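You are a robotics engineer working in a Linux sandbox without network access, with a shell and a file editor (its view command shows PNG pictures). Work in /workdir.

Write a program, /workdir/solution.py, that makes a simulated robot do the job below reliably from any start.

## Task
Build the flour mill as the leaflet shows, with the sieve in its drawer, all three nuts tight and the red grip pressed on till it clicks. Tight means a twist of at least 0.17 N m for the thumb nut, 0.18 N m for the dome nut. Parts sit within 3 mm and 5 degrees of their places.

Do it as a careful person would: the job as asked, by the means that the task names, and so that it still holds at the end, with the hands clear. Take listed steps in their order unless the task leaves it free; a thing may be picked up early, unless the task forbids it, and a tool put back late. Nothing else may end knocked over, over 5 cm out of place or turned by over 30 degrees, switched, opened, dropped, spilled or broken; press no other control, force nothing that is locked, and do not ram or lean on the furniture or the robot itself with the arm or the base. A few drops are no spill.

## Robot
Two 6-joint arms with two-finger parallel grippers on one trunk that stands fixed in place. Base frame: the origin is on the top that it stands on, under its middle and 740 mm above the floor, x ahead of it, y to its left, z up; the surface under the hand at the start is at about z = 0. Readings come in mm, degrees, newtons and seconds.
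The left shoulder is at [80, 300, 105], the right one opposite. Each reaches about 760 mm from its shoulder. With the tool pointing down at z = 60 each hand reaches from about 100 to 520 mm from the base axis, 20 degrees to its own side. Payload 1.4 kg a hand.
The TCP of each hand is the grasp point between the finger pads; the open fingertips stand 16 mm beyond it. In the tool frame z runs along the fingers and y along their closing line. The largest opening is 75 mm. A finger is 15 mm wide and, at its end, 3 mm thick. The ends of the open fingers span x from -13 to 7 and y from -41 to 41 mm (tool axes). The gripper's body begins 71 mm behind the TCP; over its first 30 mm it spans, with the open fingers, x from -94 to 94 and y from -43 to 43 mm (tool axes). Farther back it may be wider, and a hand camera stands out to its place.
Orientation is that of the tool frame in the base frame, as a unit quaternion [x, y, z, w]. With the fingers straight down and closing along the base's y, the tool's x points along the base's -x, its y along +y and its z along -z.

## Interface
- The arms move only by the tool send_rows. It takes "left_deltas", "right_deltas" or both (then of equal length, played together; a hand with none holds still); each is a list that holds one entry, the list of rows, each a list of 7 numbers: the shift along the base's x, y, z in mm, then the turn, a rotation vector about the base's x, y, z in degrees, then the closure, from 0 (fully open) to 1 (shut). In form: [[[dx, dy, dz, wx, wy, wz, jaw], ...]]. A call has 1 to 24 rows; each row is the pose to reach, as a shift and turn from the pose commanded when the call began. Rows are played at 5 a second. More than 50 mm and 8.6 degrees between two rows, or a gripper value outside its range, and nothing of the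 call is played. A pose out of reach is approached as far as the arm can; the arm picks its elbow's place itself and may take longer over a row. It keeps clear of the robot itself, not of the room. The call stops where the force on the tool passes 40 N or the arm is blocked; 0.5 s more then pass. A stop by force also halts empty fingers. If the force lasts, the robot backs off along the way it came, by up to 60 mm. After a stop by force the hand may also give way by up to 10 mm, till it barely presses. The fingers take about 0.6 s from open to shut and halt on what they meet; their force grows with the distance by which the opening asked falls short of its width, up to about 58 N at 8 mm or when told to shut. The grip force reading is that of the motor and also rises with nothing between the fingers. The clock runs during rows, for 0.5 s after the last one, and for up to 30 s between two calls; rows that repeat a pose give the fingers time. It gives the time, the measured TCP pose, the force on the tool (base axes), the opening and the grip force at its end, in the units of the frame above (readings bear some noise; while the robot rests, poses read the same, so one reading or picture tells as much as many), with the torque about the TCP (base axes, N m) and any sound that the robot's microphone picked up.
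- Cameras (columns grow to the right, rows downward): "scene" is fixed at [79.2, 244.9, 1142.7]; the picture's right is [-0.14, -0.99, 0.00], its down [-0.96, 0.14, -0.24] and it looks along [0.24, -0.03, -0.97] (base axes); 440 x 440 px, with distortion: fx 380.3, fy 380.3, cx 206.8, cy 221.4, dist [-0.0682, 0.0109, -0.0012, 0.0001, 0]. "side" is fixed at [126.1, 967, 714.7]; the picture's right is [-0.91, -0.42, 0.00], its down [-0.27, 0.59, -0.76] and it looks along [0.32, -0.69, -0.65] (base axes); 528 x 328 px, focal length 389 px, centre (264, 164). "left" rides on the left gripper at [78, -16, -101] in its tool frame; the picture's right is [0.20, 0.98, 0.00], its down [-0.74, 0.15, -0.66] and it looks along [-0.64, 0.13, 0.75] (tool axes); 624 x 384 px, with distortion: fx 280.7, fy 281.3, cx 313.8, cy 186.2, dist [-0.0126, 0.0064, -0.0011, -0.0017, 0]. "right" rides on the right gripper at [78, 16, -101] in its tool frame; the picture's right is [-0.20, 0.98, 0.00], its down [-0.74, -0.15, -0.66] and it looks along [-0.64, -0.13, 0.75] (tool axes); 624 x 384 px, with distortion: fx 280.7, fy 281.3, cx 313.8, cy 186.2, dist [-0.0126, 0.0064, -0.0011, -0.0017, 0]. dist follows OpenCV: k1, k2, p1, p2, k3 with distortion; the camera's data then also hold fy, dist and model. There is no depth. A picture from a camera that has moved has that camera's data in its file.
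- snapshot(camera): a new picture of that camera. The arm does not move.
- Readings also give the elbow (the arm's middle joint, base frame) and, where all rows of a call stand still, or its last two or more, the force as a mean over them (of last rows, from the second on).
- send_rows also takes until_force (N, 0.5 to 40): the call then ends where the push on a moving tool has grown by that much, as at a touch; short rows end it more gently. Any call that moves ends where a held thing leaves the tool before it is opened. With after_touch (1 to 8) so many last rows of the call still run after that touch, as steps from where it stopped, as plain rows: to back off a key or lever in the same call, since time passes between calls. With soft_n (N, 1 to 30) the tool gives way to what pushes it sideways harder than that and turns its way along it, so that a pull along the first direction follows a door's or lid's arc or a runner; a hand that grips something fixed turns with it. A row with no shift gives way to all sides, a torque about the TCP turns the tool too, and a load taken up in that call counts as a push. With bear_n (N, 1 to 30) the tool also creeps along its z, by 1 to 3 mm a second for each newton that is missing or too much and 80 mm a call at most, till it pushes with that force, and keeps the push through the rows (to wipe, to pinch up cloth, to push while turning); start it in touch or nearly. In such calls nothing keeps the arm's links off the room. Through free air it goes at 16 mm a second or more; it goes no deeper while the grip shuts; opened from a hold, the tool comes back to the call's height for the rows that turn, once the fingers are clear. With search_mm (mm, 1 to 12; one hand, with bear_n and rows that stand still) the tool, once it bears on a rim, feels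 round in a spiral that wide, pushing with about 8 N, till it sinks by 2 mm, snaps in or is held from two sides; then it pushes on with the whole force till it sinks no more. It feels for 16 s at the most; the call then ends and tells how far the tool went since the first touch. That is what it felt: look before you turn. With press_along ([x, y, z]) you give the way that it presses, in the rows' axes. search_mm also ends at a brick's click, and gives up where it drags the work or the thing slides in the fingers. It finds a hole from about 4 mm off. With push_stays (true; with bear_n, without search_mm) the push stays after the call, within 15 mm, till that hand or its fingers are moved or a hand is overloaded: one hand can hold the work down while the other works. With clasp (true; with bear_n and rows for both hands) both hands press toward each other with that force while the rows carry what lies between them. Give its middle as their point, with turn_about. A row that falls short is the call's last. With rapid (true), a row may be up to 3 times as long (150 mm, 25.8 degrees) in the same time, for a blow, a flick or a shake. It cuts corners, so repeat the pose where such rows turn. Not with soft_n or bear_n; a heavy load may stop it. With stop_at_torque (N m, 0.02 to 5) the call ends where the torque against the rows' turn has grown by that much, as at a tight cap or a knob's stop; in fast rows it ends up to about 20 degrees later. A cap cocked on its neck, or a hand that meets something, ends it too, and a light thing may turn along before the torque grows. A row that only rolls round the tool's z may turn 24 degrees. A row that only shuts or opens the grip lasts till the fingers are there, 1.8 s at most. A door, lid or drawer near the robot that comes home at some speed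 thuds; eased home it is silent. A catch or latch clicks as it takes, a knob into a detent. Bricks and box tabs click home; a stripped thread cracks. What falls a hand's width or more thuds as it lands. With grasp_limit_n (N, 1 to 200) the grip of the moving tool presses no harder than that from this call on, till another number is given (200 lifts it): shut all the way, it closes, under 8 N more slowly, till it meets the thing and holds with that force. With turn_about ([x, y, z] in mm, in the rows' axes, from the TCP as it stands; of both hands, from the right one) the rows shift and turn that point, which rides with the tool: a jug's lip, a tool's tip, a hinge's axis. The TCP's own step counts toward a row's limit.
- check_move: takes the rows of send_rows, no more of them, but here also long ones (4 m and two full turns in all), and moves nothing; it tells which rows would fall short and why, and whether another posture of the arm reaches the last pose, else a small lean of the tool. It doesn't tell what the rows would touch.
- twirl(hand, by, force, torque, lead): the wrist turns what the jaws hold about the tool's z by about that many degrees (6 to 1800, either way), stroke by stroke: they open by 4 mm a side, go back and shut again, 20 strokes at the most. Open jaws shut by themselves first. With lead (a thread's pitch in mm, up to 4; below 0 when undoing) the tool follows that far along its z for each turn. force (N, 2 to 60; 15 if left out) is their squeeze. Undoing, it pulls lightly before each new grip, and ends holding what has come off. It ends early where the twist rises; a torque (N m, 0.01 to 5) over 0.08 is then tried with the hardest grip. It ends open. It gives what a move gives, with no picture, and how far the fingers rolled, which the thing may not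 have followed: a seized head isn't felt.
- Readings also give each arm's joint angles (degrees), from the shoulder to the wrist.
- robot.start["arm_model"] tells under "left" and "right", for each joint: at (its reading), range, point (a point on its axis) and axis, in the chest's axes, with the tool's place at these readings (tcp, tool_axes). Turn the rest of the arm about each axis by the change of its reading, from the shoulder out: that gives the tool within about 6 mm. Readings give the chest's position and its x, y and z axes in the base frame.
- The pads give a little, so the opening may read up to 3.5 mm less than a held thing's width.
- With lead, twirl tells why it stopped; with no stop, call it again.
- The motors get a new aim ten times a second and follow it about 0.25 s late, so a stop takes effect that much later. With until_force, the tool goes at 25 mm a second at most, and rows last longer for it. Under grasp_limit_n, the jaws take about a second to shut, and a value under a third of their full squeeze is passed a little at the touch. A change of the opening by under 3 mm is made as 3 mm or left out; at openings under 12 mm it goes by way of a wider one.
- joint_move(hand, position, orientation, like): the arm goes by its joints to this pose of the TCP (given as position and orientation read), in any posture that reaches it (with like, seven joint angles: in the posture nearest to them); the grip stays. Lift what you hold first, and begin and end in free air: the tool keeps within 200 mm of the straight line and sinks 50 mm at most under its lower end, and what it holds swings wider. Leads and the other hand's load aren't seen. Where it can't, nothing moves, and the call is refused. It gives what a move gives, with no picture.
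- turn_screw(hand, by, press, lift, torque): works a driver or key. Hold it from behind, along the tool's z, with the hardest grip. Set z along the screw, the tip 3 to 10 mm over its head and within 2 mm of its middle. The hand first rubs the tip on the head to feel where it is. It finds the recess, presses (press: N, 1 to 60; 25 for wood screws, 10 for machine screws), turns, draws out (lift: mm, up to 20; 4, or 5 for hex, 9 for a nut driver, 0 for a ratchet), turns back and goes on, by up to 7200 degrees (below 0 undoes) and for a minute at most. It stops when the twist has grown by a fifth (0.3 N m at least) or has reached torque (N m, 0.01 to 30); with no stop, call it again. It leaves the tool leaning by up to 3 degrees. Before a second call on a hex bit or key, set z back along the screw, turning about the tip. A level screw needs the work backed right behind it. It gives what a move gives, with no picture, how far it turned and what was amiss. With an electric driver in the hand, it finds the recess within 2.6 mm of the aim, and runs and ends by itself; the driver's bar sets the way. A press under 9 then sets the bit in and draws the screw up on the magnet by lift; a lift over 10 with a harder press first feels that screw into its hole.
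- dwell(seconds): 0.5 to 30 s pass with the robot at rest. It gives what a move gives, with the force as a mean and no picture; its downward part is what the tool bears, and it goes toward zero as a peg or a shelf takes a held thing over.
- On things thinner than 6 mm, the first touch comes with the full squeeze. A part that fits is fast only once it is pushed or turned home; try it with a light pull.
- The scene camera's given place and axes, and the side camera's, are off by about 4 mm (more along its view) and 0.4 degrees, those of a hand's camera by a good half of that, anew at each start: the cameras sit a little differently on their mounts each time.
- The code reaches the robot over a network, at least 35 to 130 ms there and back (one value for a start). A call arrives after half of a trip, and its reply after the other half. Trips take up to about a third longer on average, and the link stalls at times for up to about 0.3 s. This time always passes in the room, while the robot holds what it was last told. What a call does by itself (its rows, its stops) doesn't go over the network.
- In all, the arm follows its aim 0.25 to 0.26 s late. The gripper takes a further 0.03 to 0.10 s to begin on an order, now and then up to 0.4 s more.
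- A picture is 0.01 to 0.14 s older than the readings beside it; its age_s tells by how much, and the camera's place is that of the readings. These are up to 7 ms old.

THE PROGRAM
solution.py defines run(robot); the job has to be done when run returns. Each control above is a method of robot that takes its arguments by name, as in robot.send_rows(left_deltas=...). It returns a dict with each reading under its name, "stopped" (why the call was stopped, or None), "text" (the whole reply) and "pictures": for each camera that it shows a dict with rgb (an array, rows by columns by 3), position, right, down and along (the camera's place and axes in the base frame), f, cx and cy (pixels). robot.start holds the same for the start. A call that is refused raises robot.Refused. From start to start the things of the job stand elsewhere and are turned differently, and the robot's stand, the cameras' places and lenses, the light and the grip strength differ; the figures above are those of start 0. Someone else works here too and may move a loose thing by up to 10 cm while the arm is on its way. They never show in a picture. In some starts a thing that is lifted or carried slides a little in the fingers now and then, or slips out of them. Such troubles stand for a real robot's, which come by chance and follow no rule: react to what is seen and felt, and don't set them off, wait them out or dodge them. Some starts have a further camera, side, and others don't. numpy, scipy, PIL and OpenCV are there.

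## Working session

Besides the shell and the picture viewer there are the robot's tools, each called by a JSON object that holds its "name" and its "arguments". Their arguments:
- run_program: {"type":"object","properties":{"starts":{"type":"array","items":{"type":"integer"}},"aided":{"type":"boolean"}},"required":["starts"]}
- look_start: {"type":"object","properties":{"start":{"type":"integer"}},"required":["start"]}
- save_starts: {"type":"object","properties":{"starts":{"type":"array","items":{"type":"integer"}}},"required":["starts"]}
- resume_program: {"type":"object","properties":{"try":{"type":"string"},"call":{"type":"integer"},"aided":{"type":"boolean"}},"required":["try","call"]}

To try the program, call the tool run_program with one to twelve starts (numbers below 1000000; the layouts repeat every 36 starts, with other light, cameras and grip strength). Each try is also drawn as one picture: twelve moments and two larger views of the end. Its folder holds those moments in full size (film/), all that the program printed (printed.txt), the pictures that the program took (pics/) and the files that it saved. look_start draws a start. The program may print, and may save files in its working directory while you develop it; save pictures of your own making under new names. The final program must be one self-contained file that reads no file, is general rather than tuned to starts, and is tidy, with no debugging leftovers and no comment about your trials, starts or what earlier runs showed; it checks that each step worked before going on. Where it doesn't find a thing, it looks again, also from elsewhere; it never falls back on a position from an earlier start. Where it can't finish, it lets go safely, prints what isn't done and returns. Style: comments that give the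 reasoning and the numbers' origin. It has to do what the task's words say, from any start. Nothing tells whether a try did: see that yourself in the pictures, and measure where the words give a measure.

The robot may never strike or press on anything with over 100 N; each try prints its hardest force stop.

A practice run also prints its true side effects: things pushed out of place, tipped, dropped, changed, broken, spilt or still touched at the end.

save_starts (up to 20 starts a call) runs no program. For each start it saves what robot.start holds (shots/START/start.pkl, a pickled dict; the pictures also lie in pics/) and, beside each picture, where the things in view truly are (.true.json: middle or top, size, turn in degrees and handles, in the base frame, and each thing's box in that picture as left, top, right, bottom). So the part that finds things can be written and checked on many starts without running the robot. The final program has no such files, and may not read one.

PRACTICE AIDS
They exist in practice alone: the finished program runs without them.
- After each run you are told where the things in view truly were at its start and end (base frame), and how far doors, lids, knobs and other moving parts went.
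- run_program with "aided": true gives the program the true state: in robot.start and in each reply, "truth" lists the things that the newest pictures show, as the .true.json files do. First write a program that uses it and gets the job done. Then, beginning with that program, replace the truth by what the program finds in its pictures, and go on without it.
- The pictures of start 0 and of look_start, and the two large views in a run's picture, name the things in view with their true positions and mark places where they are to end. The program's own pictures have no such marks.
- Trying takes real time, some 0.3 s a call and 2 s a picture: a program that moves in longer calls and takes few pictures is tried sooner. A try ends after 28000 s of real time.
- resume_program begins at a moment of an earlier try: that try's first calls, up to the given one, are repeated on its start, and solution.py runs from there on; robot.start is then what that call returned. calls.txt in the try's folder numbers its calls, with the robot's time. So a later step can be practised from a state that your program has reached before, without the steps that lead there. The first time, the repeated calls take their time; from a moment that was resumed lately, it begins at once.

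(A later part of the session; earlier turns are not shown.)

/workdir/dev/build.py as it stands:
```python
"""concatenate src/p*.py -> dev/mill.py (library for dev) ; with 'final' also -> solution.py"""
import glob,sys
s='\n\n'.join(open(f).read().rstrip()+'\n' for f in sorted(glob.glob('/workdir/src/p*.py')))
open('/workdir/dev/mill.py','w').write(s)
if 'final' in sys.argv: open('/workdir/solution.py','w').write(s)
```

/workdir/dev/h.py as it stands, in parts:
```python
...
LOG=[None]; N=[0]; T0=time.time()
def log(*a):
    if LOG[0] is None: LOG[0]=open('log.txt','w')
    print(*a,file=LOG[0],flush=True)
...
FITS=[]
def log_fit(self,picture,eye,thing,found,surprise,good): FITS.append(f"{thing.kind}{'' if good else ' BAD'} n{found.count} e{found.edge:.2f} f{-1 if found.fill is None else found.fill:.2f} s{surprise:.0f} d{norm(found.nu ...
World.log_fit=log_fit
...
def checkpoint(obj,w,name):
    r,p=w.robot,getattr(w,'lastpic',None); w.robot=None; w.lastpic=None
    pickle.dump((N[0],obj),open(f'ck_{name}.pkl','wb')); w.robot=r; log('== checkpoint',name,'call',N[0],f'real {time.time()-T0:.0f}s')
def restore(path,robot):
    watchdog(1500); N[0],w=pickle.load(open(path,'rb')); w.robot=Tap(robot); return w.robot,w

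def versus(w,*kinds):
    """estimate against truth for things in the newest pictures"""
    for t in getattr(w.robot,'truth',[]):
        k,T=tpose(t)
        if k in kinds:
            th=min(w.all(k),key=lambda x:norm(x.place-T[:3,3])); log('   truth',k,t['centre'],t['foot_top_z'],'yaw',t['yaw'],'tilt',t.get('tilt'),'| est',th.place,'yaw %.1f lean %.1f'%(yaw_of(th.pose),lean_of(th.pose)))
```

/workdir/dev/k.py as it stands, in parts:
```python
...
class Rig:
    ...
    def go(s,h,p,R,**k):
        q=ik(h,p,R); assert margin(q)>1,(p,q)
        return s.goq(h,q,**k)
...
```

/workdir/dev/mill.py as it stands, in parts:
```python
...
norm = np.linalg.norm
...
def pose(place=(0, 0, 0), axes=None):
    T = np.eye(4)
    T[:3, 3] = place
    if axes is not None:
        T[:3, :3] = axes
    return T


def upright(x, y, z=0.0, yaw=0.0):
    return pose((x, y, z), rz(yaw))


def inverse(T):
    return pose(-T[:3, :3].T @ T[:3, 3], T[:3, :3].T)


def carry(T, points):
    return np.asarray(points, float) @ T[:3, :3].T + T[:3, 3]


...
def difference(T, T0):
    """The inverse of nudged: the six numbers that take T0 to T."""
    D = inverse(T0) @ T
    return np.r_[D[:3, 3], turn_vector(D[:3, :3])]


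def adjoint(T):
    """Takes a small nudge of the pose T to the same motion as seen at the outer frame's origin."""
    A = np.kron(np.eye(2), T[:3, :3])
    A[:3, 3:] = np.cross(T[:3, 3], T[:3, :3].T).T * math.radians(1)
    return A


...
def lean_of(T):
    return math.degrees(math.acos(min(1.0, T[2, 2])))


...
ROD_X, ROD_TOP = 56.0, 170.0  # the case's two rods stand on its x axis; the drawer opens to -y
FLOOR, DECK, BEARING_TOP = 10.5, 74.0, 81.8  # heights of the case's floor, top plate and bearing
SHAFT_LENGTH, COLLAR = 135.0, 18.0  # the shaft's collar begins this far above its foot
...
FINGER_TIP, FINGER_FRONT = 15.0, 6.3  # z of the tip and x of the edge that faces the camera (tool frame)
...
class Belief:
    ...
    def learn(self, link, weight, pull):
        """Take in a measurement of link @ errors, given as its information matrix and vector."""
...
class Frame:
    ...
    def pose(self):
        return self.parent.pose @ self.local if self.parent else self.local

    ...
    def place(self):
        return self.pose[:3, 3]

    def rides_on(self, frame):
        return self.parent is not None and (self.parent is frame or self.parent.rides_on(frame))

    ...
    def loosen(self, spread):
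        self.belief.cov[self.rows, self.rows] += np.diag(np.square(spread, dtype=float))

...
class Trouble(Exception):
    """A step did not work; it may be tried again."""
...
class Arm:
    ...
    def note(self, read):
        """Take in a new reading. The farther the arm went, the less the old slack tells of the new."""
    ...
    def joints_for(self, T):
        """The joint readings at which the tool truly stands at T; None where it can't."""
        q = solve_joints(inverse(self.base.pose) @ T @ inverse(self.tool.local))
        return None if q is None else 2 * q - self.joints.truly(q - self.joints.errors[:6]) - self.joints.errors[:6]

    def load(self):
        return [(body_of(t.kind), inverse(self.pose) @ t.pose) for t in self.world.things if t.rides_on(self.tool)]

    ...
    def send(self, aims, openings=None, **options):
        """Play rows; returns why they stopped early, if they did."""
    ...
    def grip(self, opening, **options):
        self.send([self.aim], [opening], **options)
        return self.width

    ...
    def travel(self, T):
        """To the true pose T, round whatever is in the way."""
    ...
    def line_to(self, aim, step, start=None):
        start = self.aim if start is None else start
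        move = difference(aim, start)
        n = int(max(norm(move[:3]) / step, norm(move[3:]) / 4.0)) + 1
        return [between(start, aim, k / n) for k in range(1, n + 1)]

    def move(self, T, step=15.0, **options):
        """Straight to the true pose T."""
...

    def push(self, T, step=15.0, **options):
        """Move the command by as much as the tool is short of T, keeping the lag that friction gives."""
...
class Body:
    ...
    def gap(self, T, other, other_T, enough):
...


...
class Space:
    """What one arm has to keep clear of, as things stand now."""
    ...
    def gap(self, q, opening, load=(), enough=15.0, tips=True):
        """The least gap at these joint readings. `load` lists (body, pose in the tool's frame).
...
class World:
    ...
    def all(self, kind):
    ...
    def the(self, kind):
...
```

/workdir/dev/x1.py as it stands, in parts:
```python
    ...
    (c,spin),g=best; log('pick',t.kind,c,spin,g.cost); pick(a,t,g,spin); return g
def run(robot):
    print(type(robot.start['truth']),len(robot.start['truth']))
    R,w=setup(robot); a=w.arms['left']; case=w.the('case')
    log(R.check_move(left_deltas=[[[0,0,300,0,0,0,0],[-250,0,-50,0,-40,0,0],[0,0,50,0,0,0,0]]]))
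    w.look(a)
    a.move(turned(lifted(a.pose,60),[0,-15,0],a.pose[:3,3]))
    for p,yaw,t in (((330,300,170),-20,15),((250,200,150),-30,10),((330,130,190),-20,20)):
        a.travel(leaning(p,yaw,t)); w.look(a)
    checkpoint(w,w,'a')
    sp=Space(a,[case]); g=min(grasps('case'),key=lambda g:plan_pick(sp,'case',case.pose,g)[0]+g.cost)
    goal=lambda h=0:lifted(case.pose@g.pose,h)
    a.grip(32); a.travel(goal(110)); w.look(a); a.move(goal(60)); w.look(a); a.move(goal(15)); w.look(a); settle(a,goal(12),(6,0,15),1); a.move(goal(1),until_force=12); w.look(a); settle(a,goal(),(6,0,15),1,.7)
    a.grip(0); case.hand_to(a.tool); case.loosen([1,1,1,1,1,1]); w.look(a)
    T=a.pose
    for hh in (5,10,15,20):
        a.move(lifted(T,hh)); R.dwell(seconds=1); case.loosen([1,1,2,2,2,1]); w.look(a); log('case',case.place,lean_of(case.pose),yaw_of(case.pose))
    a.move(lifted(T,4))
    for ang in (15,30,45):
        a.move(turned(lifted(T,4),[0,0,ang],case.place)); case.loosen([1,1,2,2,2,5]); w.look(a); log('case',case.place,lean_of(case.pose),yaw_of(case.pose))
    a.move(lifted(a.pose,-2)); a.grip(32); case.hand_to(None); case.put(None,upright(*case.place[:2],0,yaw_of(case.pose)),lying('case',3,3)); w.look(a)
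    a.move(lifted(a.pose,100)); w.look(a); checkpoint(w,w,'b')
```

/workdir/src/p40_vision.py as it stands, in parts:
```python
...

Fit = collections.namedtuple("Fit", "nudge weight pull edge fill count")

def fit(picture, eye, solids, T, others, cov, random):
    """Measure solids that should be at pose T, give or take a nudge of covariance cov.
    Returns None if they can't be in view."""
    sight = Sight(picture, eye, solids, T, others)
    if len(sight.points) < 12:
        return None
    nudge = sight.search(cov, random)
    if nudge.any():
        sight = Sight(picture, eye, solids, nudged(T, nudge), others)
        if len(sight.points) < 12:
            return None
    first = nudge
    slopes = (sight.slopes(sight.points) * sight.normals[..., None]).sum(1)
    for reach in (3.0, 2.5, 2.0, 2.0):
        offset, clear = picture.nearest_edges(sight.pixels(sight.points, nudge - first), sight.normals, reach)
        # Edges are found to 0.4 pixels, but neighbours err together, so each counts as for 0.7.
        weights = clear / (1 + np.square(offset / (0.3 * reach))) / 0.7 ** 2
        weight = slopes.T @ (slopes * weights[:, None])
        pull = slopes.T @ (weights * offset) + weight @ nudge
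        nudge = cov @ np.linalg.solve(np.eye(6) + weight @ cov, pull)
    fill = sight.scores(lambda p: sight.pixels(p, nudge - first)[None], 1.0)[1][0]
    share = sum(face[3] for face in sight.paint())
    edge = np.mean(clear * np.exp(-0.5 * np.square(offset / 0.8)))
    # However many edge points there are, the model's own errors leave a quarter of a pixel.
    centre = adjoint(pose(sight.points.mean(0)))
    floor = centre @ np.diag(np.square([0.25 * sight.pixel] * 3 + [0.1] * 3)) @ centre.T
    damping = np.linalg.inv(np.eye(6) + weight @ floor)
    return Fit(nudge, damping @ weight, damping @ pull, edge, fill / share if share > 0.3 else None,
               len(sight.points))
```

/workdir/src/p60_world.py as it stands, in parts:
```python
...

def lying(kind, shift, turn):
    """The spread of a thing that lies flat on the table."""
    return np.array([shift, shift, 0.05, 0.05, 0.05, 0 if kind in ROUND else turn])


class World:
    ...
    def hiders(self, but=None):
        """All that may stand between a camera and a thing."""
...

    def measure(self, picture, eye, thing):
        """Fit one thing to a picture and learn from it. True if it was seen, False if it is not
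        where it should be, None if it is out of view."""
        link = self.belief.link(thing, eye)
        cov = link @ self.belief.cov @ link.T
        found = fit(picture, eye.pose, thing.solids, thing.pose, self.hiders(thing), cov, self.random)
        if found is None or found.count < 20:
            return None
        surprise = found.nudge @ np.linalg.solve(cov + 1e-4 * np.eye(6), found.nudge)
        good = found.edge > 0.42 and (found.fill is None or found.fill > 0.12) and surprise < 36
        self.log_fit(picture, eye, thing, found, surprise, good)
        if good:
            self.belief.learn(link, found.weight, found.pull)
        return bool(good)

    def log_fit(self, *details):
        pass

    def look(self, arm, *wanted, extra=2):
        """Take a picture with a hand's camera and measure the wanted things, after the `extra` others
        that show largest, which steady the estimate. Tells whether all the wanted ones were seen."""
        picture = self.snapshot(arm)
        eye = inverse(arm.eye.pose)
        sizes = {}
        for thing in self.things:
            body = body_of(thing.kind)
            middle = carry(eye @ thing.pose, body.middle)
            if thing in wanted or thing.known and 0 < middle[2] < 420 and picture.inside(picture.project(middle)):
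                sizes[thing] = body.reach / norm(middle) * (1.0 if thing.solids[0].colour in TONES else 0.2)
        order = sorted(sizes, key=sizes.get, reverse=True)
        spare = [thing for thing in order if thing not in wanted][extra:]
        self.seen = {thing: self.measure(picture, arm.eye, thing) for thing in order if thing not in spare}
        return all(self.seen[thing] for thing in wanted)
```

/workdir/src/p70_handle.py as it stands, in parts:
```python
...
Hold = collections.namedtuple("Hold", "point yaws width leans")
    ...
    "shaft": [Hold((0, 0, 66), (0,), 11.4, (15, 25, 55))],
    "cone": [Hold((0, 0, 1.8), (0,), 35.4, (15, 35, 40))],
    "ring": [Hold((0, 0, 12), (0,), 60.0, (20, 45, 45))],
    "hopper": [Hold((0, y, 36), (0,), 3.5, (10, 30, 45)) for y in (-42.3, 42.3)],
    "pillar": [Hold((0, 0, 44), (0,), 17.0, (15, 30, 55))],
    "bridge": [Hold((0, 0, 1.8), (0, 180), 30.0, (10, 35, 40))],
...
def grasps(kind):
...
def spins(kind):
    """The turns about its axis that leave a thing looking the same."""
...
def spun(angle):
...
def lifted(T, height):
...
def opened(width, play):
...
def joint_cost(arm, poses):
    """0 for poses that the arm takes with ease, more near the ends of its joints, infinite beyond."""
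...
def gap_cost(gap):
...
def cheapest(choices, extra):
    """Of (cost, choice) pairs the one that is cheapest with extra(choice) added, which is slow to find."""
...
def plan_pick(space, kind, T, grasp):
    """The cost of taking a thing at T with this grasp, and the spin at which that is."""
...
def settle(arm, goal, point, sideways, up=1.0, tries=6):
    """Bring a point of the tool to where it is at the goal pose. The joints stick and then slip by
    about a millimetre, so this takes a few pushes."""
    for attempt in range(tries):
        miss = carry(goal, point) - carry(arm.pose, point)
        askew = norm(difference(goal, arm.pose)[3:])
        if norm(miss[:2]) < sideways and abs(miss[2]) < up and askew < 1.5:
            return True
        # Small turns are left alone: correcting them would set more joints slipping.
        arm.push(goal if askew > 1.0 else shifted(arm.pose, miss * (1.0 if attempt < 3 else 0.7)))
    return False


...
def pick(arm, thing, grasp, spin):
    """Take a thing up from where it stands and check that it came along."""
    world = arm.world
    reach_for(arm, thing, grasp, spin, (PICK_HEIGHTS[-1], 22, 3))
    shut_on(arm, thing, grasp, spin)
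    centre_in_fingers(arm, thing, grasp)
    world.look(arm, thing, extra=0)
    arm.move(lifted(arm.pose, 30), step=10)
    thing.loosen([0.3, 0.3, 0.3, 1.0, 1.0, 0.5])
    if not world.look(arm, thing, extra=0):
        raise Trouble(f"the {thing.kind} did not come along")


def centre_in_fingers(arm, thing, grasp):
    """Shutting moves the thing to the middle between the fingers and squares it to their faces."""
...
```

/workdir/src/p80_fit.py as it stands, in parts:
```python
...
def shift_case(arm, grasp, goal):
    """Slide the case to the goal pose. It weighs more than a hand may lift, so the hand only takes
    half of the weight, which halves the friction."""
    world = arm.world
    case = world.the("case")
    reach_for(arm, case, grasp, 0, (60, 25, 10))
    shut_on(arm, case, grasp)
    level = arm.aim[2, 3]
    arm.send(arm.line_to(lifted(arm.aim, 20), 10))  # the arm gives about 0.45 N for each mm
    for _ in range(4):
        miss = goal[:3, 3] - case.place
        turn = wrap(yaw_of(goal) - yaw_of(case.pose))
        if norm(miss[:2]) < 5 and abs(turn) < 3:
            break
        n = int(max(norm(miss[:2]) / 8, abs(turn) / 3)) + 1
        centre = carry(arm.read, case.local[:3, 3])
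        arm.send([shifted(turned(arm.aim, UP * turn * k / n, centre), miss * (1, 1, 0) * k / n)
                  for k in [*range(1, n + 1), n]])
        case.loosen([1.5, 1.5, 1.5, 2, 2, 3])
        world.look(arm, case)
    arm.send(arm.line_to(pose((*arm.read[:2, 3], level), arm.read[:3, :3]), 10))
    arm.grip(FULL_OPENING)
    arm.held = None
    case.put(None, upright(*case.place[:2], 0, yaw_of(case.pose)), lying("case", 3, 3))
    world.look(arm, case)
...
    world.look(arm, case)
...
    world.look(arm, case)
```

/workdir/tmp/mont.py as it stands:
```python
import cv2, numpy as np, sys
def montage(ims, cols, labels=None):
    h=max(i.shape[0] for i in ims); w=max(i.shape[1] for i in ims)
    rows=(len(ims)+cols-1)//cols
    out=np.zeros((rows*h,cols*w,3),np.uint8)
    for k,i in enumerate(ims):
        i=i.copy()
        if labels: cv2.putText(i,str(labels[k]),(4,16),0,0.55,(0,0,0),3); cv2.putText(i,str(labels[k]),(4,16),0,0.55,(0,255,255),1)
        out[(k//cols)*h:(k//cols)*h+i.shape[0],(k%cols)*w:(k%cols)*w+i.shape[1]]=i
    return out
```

View /workdir/runs/012_start0/film.png

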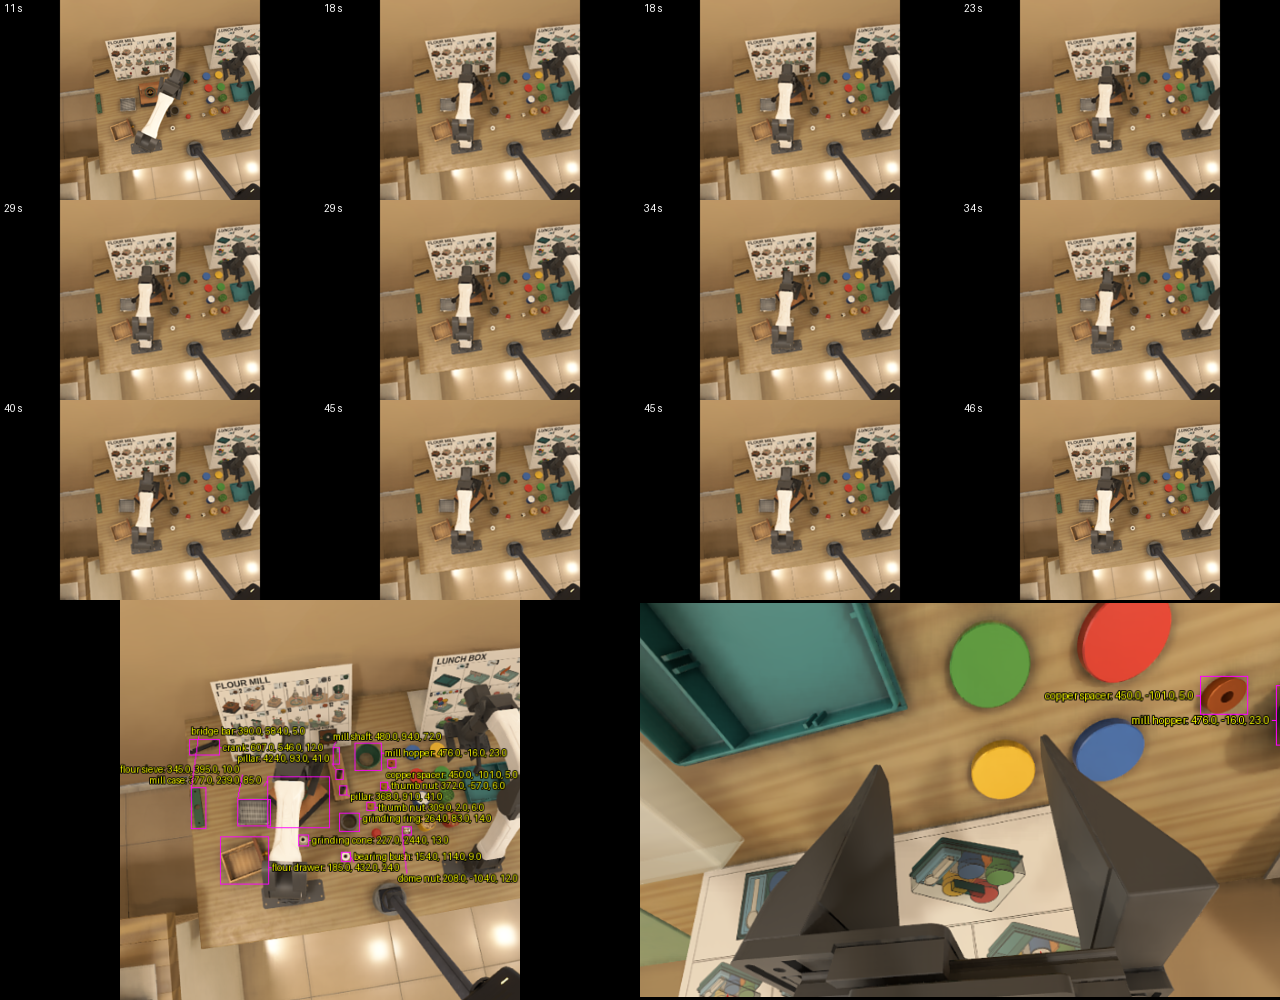

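```bash
cd /workdir; export PYTHONPATH=$PYTHONPATH:/workdir/tmp:/workdir/dev:/workdir/src OMP_NUM_THREADS=1
python - <<'E'
p='src/p70_handle.py'; s=open(p).read()
s=s.replace('''"ring": [Hold((0, 0, 12), (0,), 60.0, (20, 45, 45))],''','''"ring": [Hold((0, 0, 19), (0,), 60.0, (10, 45, 50))],''')
s=s.replace('''        if norm(miss[:2]) < sideways and abs(miss[2]) < up and askew < 1.5:
            return True
''','''        landed = attempt > 1 and -2 < miss[2] < 0  # the fingertips may be on the table already
        if norm(miss[:2]) < sideways and (abs(miss[2]) < up or landed) and askew < 1.5:
            return True
''')
open(p,'w').write(s)
p='src/p80_fit.py'; s=open(p).read()
s=s.replace('lifted(arm.aim, 20), 10))','lifted(arm.aim, 26), 10))')
s=s.replace('case.loosen([1.5, 1.5, 1.5, 2, 2, 3])','case.loosen([1.5, 1.5, 1.5, 2, 2, 2 + abs(turn) / 4])')
s=s.replace('''    arm.move(lifted(case.pose @ grasp.pose, 20))
    world.look(arm, case)
    arm.move(lifted(case.pose @ grasp.pose, 60))
''','''    arm.move(lifted(arm.pose, 60))
''')
s+='''

# A seat: where a part's foot ends in the case's frame, the heights of its foot at which it meets
# something that it has to slip over or into, and how far above the seat it may be let go.
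Seat = collections.namedtuple("Seat", "kind x z gates drop")
SHAFT_FOOT = BEARING_TOP - COLLAR
SHAFT_TOP, SHOULDER_TOP = SHAFT_FOOT + SHAFT_LENGTH, SHAFT_FOOT + 103
STACK = [
    Seat("shaft", 0, SHAFT_FOOT, (BEARING_TOP,), 0),
    Seat("cone", 0, BEARING_TOP + 3, (SHAFT_TOP, SHOULDER_TOP), 32),
    Seat("ring", 0, DECK, (SHAFT_TOP, 81.3), 2),
    Seat("hopper", 0, 96, (SHAFT_TOP, 102), 0),
    Seat("pillar", ROD_X, DECK, (ROD_TOP,), 0),
    Seat("pillar", -ROD_X, DECK, (ROD_TOP,), 0),
    Seat("bridge", 0, 146, (SHAFT_TOP, ROD_TOP), 0),
]


def plan_put(space, seat, T, grasp):
    """The cost of lowering a part to T with this grasp, and the spin and the height of letting go."""
    top = seat.gates[0] - seat.z + 16
    heights = np.r_[np.arange(top, seat.drop + 8, -16), np.arange(seat.drop, -1, -4)]
    choices = []
    for spin in spins(seat.kind):
        cost, _ = joint_cost(space.arm, [lifted(T @ spun(spin) @ grasp.pose, h) for h in (top, heights[-1])])
        choices.append((cost, spin))
    lowest = {}

    def extra(spin):
        best, least = math.inf, 15.0
        for h in heights:
            # Seated, the fingertips are close over the part below: judge from 3 mm higher.
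            q = space.arm.joints_for(lifted(T @ spun(spin) @ grasp.pose, h + 3))
            least = min(least, space.gap(q, opened(grasp.width, 3)) if q is not None else 0)
            if gap_cost(least) == math.inf:
                break
            if h <= seat.drop and gap_cost(least) + h / 6 < best:
                best, lowest[spin] = gap_cost(least) + h / 6, h
        return best

    cost, spin = cheapest(choices, extra)
    return cost, (spin, lowest.get(spin))


def lower(arm, thing, seat, spin, release):
    """Thread the held part down to its seat and let go."""
    world = arm.world
    case = world.the("case")

    def goal(z):
        return case.pose @ upright(seat.x, 0, z, spin) @ inverse(thing.local)

    def height():
        return carry(inverse(case.pose), thing.place)[2]

    def look():
        thing.loosen([0.15, 0.15, 0.15, 0.3, 0.3, 0.2])
        if not world.look(arm, thing, case, extra=2):
            raise Trouble(f"the {thing.kind} or the case is not where it should be")

    arm.travel(goal(seat.gates[0] + 16))
    look()
    end = seat.z + release
    for gate in seat.gates:
        for attempt in range(6):
            arm.push(goal(gate + 4), step=6)
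            look()
            settle(arm, goal(gate + 2), thing.local[:3, 3], 0.5, 1.0)
            world.note("aligned", difference(thing.pose, case.pose @ upright(seat.x, 0, gate, spin)))
            arm.send(arm.line_to(lifted(arm.aim, -12), 1.5))
            world.note("sank to", height() - gate)
            if height() < max(gate - 4, end + 1):
                break
            look()
            world.note("blocked at", difference(thing.pose, case.pose @ upright(seat.x, 0, gate, spin)))
            arm.send(arm.line_to(lifted(arm.aim, 12), 6))
        else:
            raise Trouble(f"the {thing.kind} does not go on")
    for _ in range(2):
        arm.push(goal(end), step=4)
    if not release:
        arm.send(arm.line_to(lifted(arm.aim, -5), 3))
    look()
    world.note("end", difference(thing.pose, case.pose @ upright(seat.x, 0, end, spin)))
    arm.grip(opened(arm.width, 4))
    arm.held = None
    thing.put(case, upright(seat.x, 0, seat.z, spin), [0.3, 0.3, 1.5, 0.3, 0.3, 0.3])
    arm.move(lifted(arm.pose, max(40, seat.gates[0] + 10 - end)))
    world.look(arm, thing, case)
    world.note("seated", difference(thing.local, upright(seat.x, 0, seat.z, spin)))
'''
open(p,'w').write(s)
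s=open('dev/h.py').read()
s+='''World.note=lambda self,*a: log('  *',*a)
'''
open('dev/h.py','w').write(s)
s=open('dev/x1.py').read()
s=s[:s.index('def run(')]+'''
def plan(w,a,t,seat):
    t0=time.time(); case=w.the('case'); sp=Space(a,[t]); T=case.pose@upright(seat.x,0,seat.z); out=[]
    for g in grasps(t.kind):
        c1,spin=plan_pick(sp,t.kind,t.pose,g)
        if c1==math.inf: continue
        c2,put=plan_put(sp,seat,T,g); out.append((c1+c2+g.cost,c1,c2,g,spin,put))
    b=min(out,key=lambda x:x[0]); log('plan',t.kind,np.array(b[:3]),'lean',round(180-lean_of(b[3].pose)),b[4:],f'{time.time()-t0:.1f}s'); return b[3:]
def do(w,a,seat):
    case=w.the('case'); t=next(t for t in w.all(seat.kind) if not t.rides_on(case))
    g,spin,put=plan(w,a,t,seat); pick(a,t,g,spin); lower(a,t,seat,*put); versus(w,t.kind,'case')
'''
open('dev/x1.py','w').write(s)
E
python dev/build.py
cat > tmp/off.py <<'E'
from x1 import *
h.LOG[0]=sys.stdout
N[0],w=pickle.load(open('/workdir/runs/012_start0/ck_b.pkl','rb')); a=w.arms['left']; case=w.the('case')
for seat in STACK:
    t=next(t for t in w.all(seat.kind) if not t.rides_on(case))
    try: plan(w,a,t,seat)
    except Exception as e: print(seat.kind,e)
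    t.put(case,upright(seat.x,0,seat.z),np.zeros(6))
E
python tmp/off.py
```

```text
plan shaft [0.2 0.1 0.1] lean 25 (60, (45, np.float64(0.0))) 1.0s
plan cone [7.3 1.3 5.5] lean 40 (270, (75, np.float64(28.0))) 2.6s
plan ring [2.9 0.1 2.3] lean 50 (285, (90, np.float64(2.0))) 1.7s
plan hopper [0.3 0.2 0. ] lean 30 (60, (30, np.float64(0.0))) 1.2s
plan pillar [inf 0.1 inf] lean 15 (45, (None, None)) 1.0s
plan pillar [4.7 0.4 2.3] lean 50 (75, (0, np.float64(0.0))) 1.3s
plan bridge [1.4 0.7 0.8] lean 35 (0, (0, np.float64(0.0))) 0.1s
```

```bash
cd /workdir; export PYTHONPATH=$PYTHONPATH:/workdir/tmp:/workdir/dev:/workdir/src OMP_NUM_THREADS=1
sed -i 's/"pillar": \[Hold((0, 0, 44), (0,), 17.0, (15, 30, 55))\]/"pillar": [Hold((0, 0, 57), (0,), 17.0, (10, 30, 45))]/; s/35.4, (15, 35, 40))/35.4, (10, 35, 45))/' src/p70_handle.py
sed -i 's/DECK, (ROD_TOP,), 0)/DECK, (ROD_TOP,), 16)/' src/p80_fit.py
python dev/build.py; python tmp/off.py
cat > solution.py <<'E'
import sys; sys.path.insert(0,'/workdir/dev')
from x1 import *
def run(robot):
    R,w=restore('/workdir/runs/012_start0/ck_b.pkl',robot); a=w.arms['left']; case=w.the('case')
    for seat in STACK[:2]:
        do(w,a,seat); checkpoint(w,w,seat.kind)
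E
cat > dev/last.sh <<'E'
#!/bin/bash
d=$(ls -d /workdir/runs/* | tail -1); echo $d; sed -E 's/ +/ /g; s/\[ /[/g; s/ \]/]/g' $d/log.txt | cut -c1-${1:-230}; tail -5 $d/printed.txt | cut -c1-300; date
E
chmod +x dev/last.sh
```

```text
plan shaft [0.2 0.1 0.1] lean 25 (60, (45, np.float64(0.0))) 0.5s
plan cone [6.8 1.4 4.3] lean 45 (270, (75, np.float64(20.0))) 1.6s
plan ring [2.9 0.1 2.3] lean 50 (285, (90, np.float64(2.0))) 1.5s
plan hopper [0.3 0.2 0. ] lean 30 (60, (30, np.float64(0.0))) 1.0s
plan pillar [3.4 0.1 3.3] lean 30 (45, (15, np.float64(12.0))) 1.7s
plan pillar [3.1 0.1 3. ] lean 30 (60, (30, np.float64(12.0))) 1.7s
plan bridge [1.4 0.7 0.8] lean 35 (0, (0, np.float64(0.0))) 0.3s
```

{"name": "resume_program", "arguments": {"try": "012_start0", "call": 39, "aided": true}}

```text
start 0: the program crashed; ended at 70 s after 18 calls; force stops 0; side effects: ml shaft is still touched; picture: runs/013_start0/film.png
truly, at the start (base frame, mm): mill case middle [398.0, 226.0, 85.0], turned -91.0 degrees; flour drawer middle [185.0, 432.0, 24.0], turned 13.0 degrees; flour sieve middle [353.0, 386.0, 10.0], turned 175.0 degrees; mill shaft middle [480.0, 94.0, 72.0], turned -89.0 degrees; grinding cone middle [227.0, 244.0, 13.0], turned 120.0 degrees; grinding ring middle [264.0, 83.0, 14.0], turned 20.0 degrees; mill hopper middle [476.0, -16.0, 23.0], turned -91.0 degrees; pillar middle [368.0, 91.0, 41.0], turned -89.0 degrees; pillar middle [424.0, 93.0, 41.0], turned -89.0 degrees; bridge bar middle [390.0, 584.0, 5.0], turned 3.0 degrees; bearing bush middle [154.0, 114.0, 9.0], turned 124.0 degrees; copper spacer middle [450.0, -101.0, 5.0], turned -49.0 degrees; crank middle [607.0, 546.0, 12.0], turned 104.0 degrees; thumb nut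 middle [309.0, 2.0, 6.0], turned -82.0 degrees; thumb nut middle [372.0, -57.0, 6.0], turned -23.0 degrees; dome nut middle [208.0, -104.0, 12.0], turned -16.0 degrees
truly, at the end (base frame, mm): mill case middle [377.0, 239.0, 85.0], turned -52.0 degrees; flour drawer middle [185.0, 432.0, 24.0], turned 13.0 degrees; flour sieve middle [345.0, 395.0, 10.0], turned 172.0 degrees; mill shaft middle [376.0, 236.0, 149.0], turned -62.0 degrees; grinding cone middle [227.0, 244.0, 13.0], turned 120.0 degrees; grinding ring middle [264.0, 83.0, 14.0], turned 20.0 degrees; mill hopper middle [476.0, -16.0, 23.0], turned -91.0 degrees; pillar middle [368.0, 91.0, 41.0], turned -89.0 degrees; pillar middle [424.0, 92.0, 41.0], turned -89.0 degrees; bridge bar middle [390.0, 584.0, 5.0], turned 3.0 degrees; bearing bush middle [154.0, 114.0, 9.0], turned 124.0 degrees; copper spacer middle [450.0, -101.0, 5.0], turned -49.0 degrees; crank middle [607.0, 546.0, 12.0], turned 104.0 degrees; thumb nut middle [309.0, 2.0, 6.0], turned -82.0 degrees; thumb nut middle [372.0, -57.0, 6.0], turned -23.0 degrees; dome nut middle [208.0, -104.0, 12.0], turned -16.0 degrees
Traceback (most recent call last):
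  File "solution.py", line 6, in run
    do(w,a,seat); checkpoint(w,w,seat.kind)
    ~~^^^^^^^^^^
  File "/workdir/dev/x1.py", line 21, in do
    g,spin,put=plan(w,a,t,seat); pick(a,t,g,spin); lower(a,t,seat,*put); versus(w,t.kind,'case')
                                                   ~~~~~^^^^^^^^^^^^^^^
  File "/workdir/dev/mill.py", line 1450, in lower
    look()
    ~~~~^^
  File "/workdir/dev/mill.py", line 1447, in look
    raise Trouble(f"the {thing.kind} or the case is not where it should be")
mill.Trouble: the shaft or the case is not where it should be
```

```bash
/workdir/dev/last.sh
```

```text
/workdir/runs/013_start0
plan shaft [0.2 0.1 0.1] lean 25 (60, (45, np.float64(0.0))) 0.5s
40 t=47 l 1 d [0. 0. 0. 0. 0. 0.] j0.63 got [0.2 -0.1 1.2] [-0.2 0. -0.2] z 153.9 w 27.4 0.1 F [-2.3 0.1 -1.6] M [-0.03, -0.06, 0.02] 
41 t=51 l 14 d [102.4 -145. -1.9 -3.2 -4.3 -0.8] j0.63 got [104.1 -142.3 -5.] [-3.4 -3.7 -0.5] z 148.9 w 27.4 0.1 F [1.3 -1.2 1.] M [-0.01, 0.03, -0.01] 
42 look 0.9s hopper n253 e0.60 f0.74 s9 d3.6 | shaft n203 e0.50 f-1.00 s3 d1.1 | spacer n45 e0.66 f0.52 s1 d2.0
43 t=54 l 5 d [-0.9 -2.5 -38.9 -0.2 -0.2 -0.1] j0.63 {'until_force': 14} got [-0.8 -3.9 -36.7] [-0.1 -0.4 -0.3] z 112.2 w 27.4 0.1 F [1.1 -0.3 1.4] M [0.0, 0.02, 0.0] 
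44 look 0.7s hopper n335 e0.62 f0.61 s6 d0.9 | shaft n242 e0.51 f-1.00 s2 d0.6
45 t=56 l 3 d [0.3 0. -18.8 0.1 0.3 -0.] j0.63 {'until_force': 14} got [-0.4 -0.7 -19.6] [0. -0. -0.1] z 92.6 w 27.4 0.1 F [-1.1 0.5 0.3] M [-0.03, 0.02, 0.01] 
46 look 0.8s hopper n353 e0.64 f0.62 s6 d0.6 | shaft n238 e0.52 f-1.00 s3 d0.4
47 t=57 l 2 d [-1.9 0.1 -0.8 0. 0. -0.] j0.63 got [-2. 0.4 -3.1] [0.1 0.3 -0.1] z 89.5 w 27.4 0.1 F [1.8 -0.5 -0.2] M [-0.01, 0.02, -0.01] 
48 t=58 l 2 d [0.3 -0.7 2.1 0. 0. -0.] j0.63 got [-0.9 -1.3 0.] [0. 0.1 -0.] z 89.5 w 27.4 0.0 F [-0.3 0.8 -0.1] M [0.0, -0.01, -0.02] 
49 t=59 l 2 d [1.2 0.6 2.1 0. 0. 0.] j0.63 got [1.1 -0.2 4.5] [-0.1 -0.4 0.] z 94.0 w 27.4 0.0 F [0.3 0.1 -0.9] M [-0.03, -0.02, -0.01] 
50 t=60 l 2 d [-0. 0.6 -1.7 0. 0. 0.] j0.63 got [0.2 0.5 0.1] [0. 0. 0.] z 94.1 w 27.4 0.0 F [0.8 -1. -0.8] M [0.01, -0.01, -0.01] 
51 t=61 l 2 d [-0.2 0.3 -1.7 0. 0. -0.] j0.63 got [-0.6 -0.1 -1.8] [0. 0.1 0.] z 92.3 w 27.4 0.1 F [0.7 0. 0.3] M [0.01, -0.02, -0.03] 
52 t=62 l 1 d [0. 0. 0. 0. 0. 0.] j1.00 got [-0.4 0.5 0.] [0. 0.2 -0.] z 92.3 w 11.0 58.3 F [-2.3 0.8 -0.] M [-0.01, 0.0, -0.01] 
53 look 0.9s shaft n151 e0.58 f-1.00 s2 d0.8
54 t=64 l 4 d [-0.4 -0.6 27.4 0. 0.4 -0.] j1.00 got [-1.7 0.6 24.6] [0.2 0.3 -0.1] z 116.9 w 11.1 58.4 F [-0.5 -0.4 -1.8] M [-0.02, -0.03, 0.02] 
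55 look 0.7s shaft n185 e0.42 f-1.00 s3 d0.6
56 t=70 l 21 d [-100.5 144.6 62.3 -0.2 0.6 22.8] j1.00 got [-101. 141.8 73.7] [-0.9 -0.5 23.2] z 190.6 w 11.0 57.5 F [2.5 0. 5.1] M [-0.02, 0.15, -0.05] 
57 look 1.0s case n501 e0.61 f0.61 s2 d1.1 | rack n98 e0.68 f0.56 s2 d0.6 | hopper n177 e0.61 f0.58 s3 d0.7 | shaft BAD n185 e0.38 f-1.00 s3 d0.4
    look()
    ~~~~^^
  File "/workdir/dev/mill.py", line 1447, in look
    raise Trouble(f"the {thing.kind} or the case is not where it should be")
mill.Trouble: the shaft or the case is not where it should be
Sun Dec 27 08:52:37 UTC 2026
```

```bash
cd /workdir; cat > dev/mo.py <<'E'
"""mo.py run cols scale n1 n2 ... -> tmp/m.png montage of overlays (ov/) ; prefix r for raw pics"""
import sys,glob,cv2; sys.path.insert(0,'/workdir/tmp')
from mont import montage
d=sorted(glob.glob('/workdir/runs/*'))[-1] if sys.argv[1]=='-' else glob.glob(f'/workdir/runs/{sys.argv[1]}*')[0]
cols=int(sys.argv[2]); sc=float(sys.argv[3]); ims=[]; L=sys.argv[4:]
for n in L:
    if n[0]=='r':
        f=glob.glob(f'{d}/pics/{int(n[1:]):03d}_*.png')[0]; im=cv2.imread(f); im=cv2.resize(im,None,fx=2,fy=2,interpolation=cv2.INTER_CUBIC)
        if 'left' in f or 'right' in f: im=im[::-1,::-1]
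    else: im=cv2.imread(f'{d}/ov/{int(n):04d}.jpg')
    ims.append(cv2.resize(im,None,fx=sc,fy=sc,interpolation=cv2.INTER_AREA))
cv2.imwrite('/workdir/tmp/m.png',montage(ims,cols,L))
E
python dev/mo.py - 2 0.7 46 53 55 57; ls runs/013_start0/pics; cat runs/013_start0/calls.txt | tail -22 | cut -c1-150
```

```text
049_left.json
049_left.png
053_left.json
053_left.png
055_left.json
055_left.png
057_left.json
057_left.png
066_left.json
066_left.png
068_left.json
068_left.png
071_left.json
071_left.png
36 43.5 s send_rows
37 43.6 s snapshot
38 45.4 s send_rows
39 45.6 s snapshot
40 47.2 s send_rows
41 50.8 s send_rows
42 50.9 s snapshot
43 53.6 s send_rows
44 53.8 s snapshot
45 55.6 s send_rows
46 55.7 s snapshot
47 57.2 s send_rows
48 58.2 s send_rows
49 59.2 s send_rows
50 60.3 s send_rows
51 61.3 s send_rows
52 62.3 s send_rows
53 62.5 s snapshot
54 64.0 s send_rows
55 64.2 s snapshot
56 69.6 s send_rows
57 69.8 s snapshot
```

View /workdir/tmp/m.png

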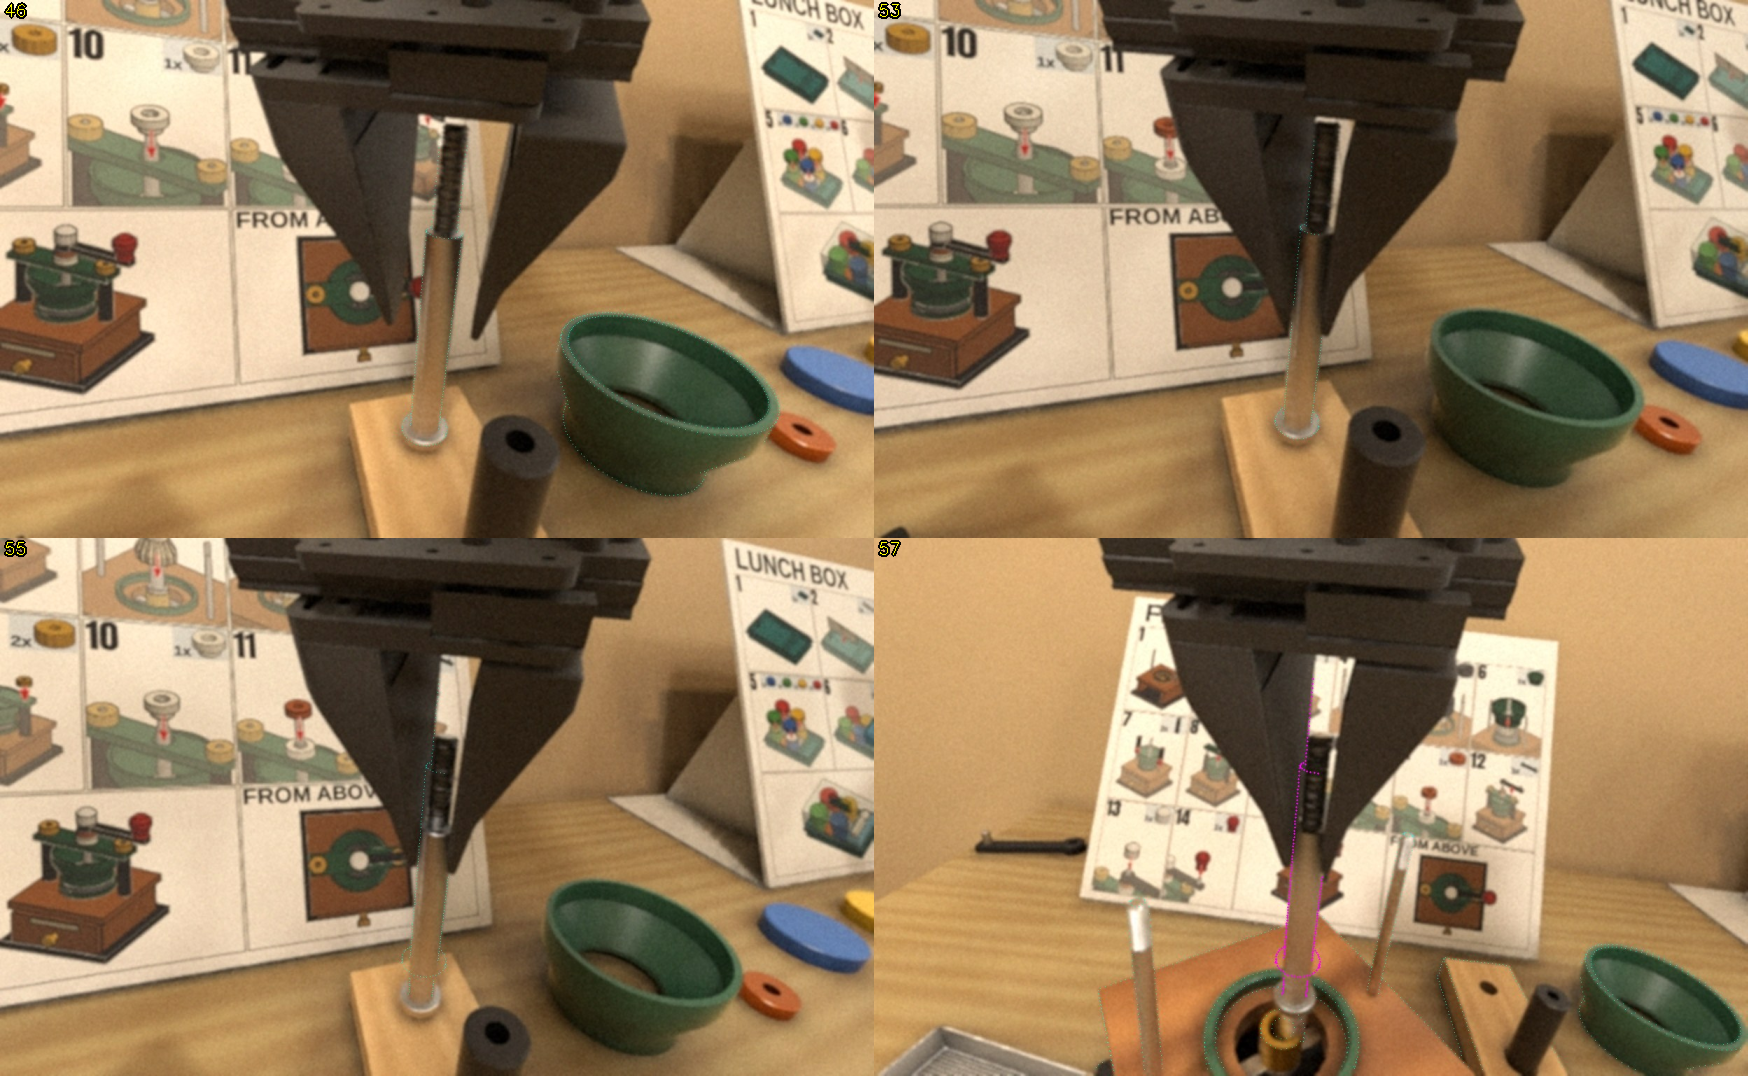

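```bash
cd /workdir; export PYTHONPATH=$PYTHONPATH:/workdir/tmp:/workdir/dev:/workdir/src OMP_NUM_THREADS=1
python - <<'E'
p='src/p60_world.py'; s=open(p).read()
i=s.index('    def measure(self'); j=s.index('    def log_fit')
s=s[:i]+'''    def doubt(self, thing):
        """The covariance of what may have happened to a thing unseen: a slide between the fingers,
        a nudge on the table, or a part not being quite down."""
        if any(thing is arm.held for arm in self.arms.values()):
            slide = adjoint(inverse(thing.local)) @ pose_spread((3, 0.3, 3), (0.5, 5, 0.5), (0, 0, FINGER_TIP - 4))
            return slide @ slide.T + np.diag(np.square([0, 0, 10 if thing.kind in TALL else 2, 0, 0, 0]))
        return np.diag(np.square([0.5, 0.5, 4, 2, 2, 0] if thing.parent else lying(thing.kind, 6, 5)))

    def measure(self, picture, eye, thing, wary=False):
        """Fit one thing to a picture and learn from it. True if it was seen, False if it is not
        where it should be, None if it is out of view. When wary, a wider search is made as well."""
        link = self.belief.link(thing, eye)
        cov = link @ self.belief.cov @ link.T
        scene = picture, eye.pose, thing.solids, thing.pose, self.hiders(thing)
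        found = fit(*scene, cov, self.random)
        if found is None or found.count < 20:
            return None
        if wary:
            doubt = self.doubt(thing)
            wide = fit(*scene, cov + doubt, self.random)
            if wide and wide.good and wide.count > 0.5 * found.count and wide.score > found.score + 0.06:
                self.belief.cov[thing.rows, thing.rows] += doubt
                found = wide
        self.log_fit(picture, eye, thing, found, wary and found is wide)
        if found.good:
            self.belief.learn(link, found.weight, found.pull)
        return found.good

'''+s[j:]
s=s.replace("self.measure(picture, arm.eye, thing) for thing in order if thing not in spare}","self.measure(picture, arm.eye, thing, thing in wanted[:1])\n                     for thing in order if thing not in spare}")
s=s.replace('''def lying(kind''','''TALL = ("shaft", "pillar")


def pose_spread(shifts, turns, about):
    """Nudges of one sigma each, as columns, with the turns taken about a point."""
    return adjoint(pose(about)) @ np.diag([*shifts, *turns])


def lying(kind''')
open(p,'w').write(s)
p='src/p40_vision.py'; s=open(p).read()
s=s.replace('"nudge weight pull edge fill count")','"nudge weight pull edge fill count surprise score good")')
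s=s.replace('''    return Fit(nudge, damping @ weight, damping @ pull, edge, fill / share if share > 0.3 else None,
               len(sight.points))''','''    fill = fill / share if share > 0.3 else None
    surprise = nudge @ np.linalg.solve(cov + 1e-4 * np.eye(6), nudge)
    good = bool(edge > 0.42 and (fill is None or fill > 0.12) and surprise < 36)
    return Fit(nudge, damping @ weight, damping @ pull, edge, fill, len(sight.points), surprise,
               edge + 0.3 * (fill or 0), good)''')
open(p,'w').write(s)
p='dev/h.py'; s=open(p).read()
s=s.replace("found,surprise,good): FITS.append(f\"{thing.kind}{'' if good else ' BAD'}","found,wide): FITS.append(f\"{thing.kind}{' WIDE' if wide else ''}{'' if found.good else ' BAD'}").replace("s{surprise:.0f}","s{found.surprise:.0f}")
open(p,'w').write(s)
p='src/p70_handle.py'; s=open(p).read()
s=s.replace('''    thing.loosen([0.3, 0.3, 0.3, 1.0, 1.0, 0.5])
    if not world.look(arm, thing, extra=0):
        raise Trouble(f"the {thing.kind} did not come along")
''','''    thing.loosen([0.3, 0.3, 0.3, 1.0, 1.0, 0.5])
    if not world.look(arm, thing, extra=0):
        raise Trouble(f"the {thing.kind} did not come along")
    if thing.place[2] < 28:
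        arm.move(lifted(arm.pose, 35 - thing.place[2]), step=10)
''')
open(p,'w').write(s)
E
python dev/build.py
```

```text
(no output)
```

{"name": "resume_program", "arguments": {"try": "012_start0", "call": 39, "aided": true}}

```text
start 0: the program ran to its end; ended at 129 s after 61 calls; force stops 0; side effects: none; picture: runs/014_start0/film.png
truly, at the start (base frame, mm): mill case middle [398.0, 226.0, 85.0], turned -91.0 degrees; flour drawer middle [185.0, 432.0, 24.0], turned 13.0 degrees; flour sieve middle [353.0, 386.0, 10.0], turned 175.0 degrees; mill shaft middle [480.0, 94.0, 72.0], turned -89.0 degrees; grinding cone middle [227.0, 244.0, 13.0], turned 120.0 degrees; grinding ring middle [264.0, 83.0, 14.0], turned 20.0 degrees; mill hopper middle [476.0, -16.0, 23.0], turned -91.0 degrees; pillar middle [368.0, 91.0, 41.0], turned -89.0 degrees; pillar middle [424.0, 93.0, 41.0], turned -89.0 degrees; bridge bar middle [390.0, 584.0, 5.0], turned 3.0 degrees; bearing bush middle [154.0, 114.0, 9.0], turned 124.0 degrees; copper spacer middle [450.0, -101.0, 5.0], turned -49.0 degrees; crank middle [607.0, 546.0, 12.0], turned 104.0 degrees; thumb nut middle [309.0, 2.0, 6.0], turned -82.0 degrees; thumb nut middle [372.0, -57.0, 6.0], turned -23.0 degrees; dome nut middle [208.0, -104.0, 12.0], turned -16.0 degrees
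truly, at the end (base frame, mm): mill case middle [377.0, 239.0, 85.0], turned -52.0 degrees; flour drawer middle [185.0, 432.0, 24.0], turned 13.0 degrees; flour sieve middle [345.0, 395.0, 10.0], turned 172.0 degrees; mill shaft middle [377.0, 239.0, 132.0], turned -65.0 degrees; grinding cone middle [377.0, 239.0, 100.0], turned 111.0 degrees; grinding ring middle [264.0, 83.0, 14.0], turned 20.0 degrees; mill hopper middle [476.0, -16.0, 23.0], turned -91.0 degrees; pillar middle [368.0, 91.0, 41.0], turned -89.0 degrees; pillar middle [424.0, 93.0, 41.0], turned -89.0 degrees; bridge bar middle [390.0, 584.0, 5.0], turned 3.0 degrees; bearing bush middle [154.0, 114.0, 9.0], turned 124.0 degrees; copper spacer middle [450.0, -101.0, 5.0], turned -49.0 degrees; crank middle [607.0, 546.0, 12.0], turned 104.0 degrees; thumb nut middle [309.0, 2.0, 6.0], turned -82.0 degrees; thumb nut middle [372.0, -57.0, 6.0], turned -23.0 degrees; dome nut middle [208.0, -104.0, 12.0], turned -16.0 degrees
```

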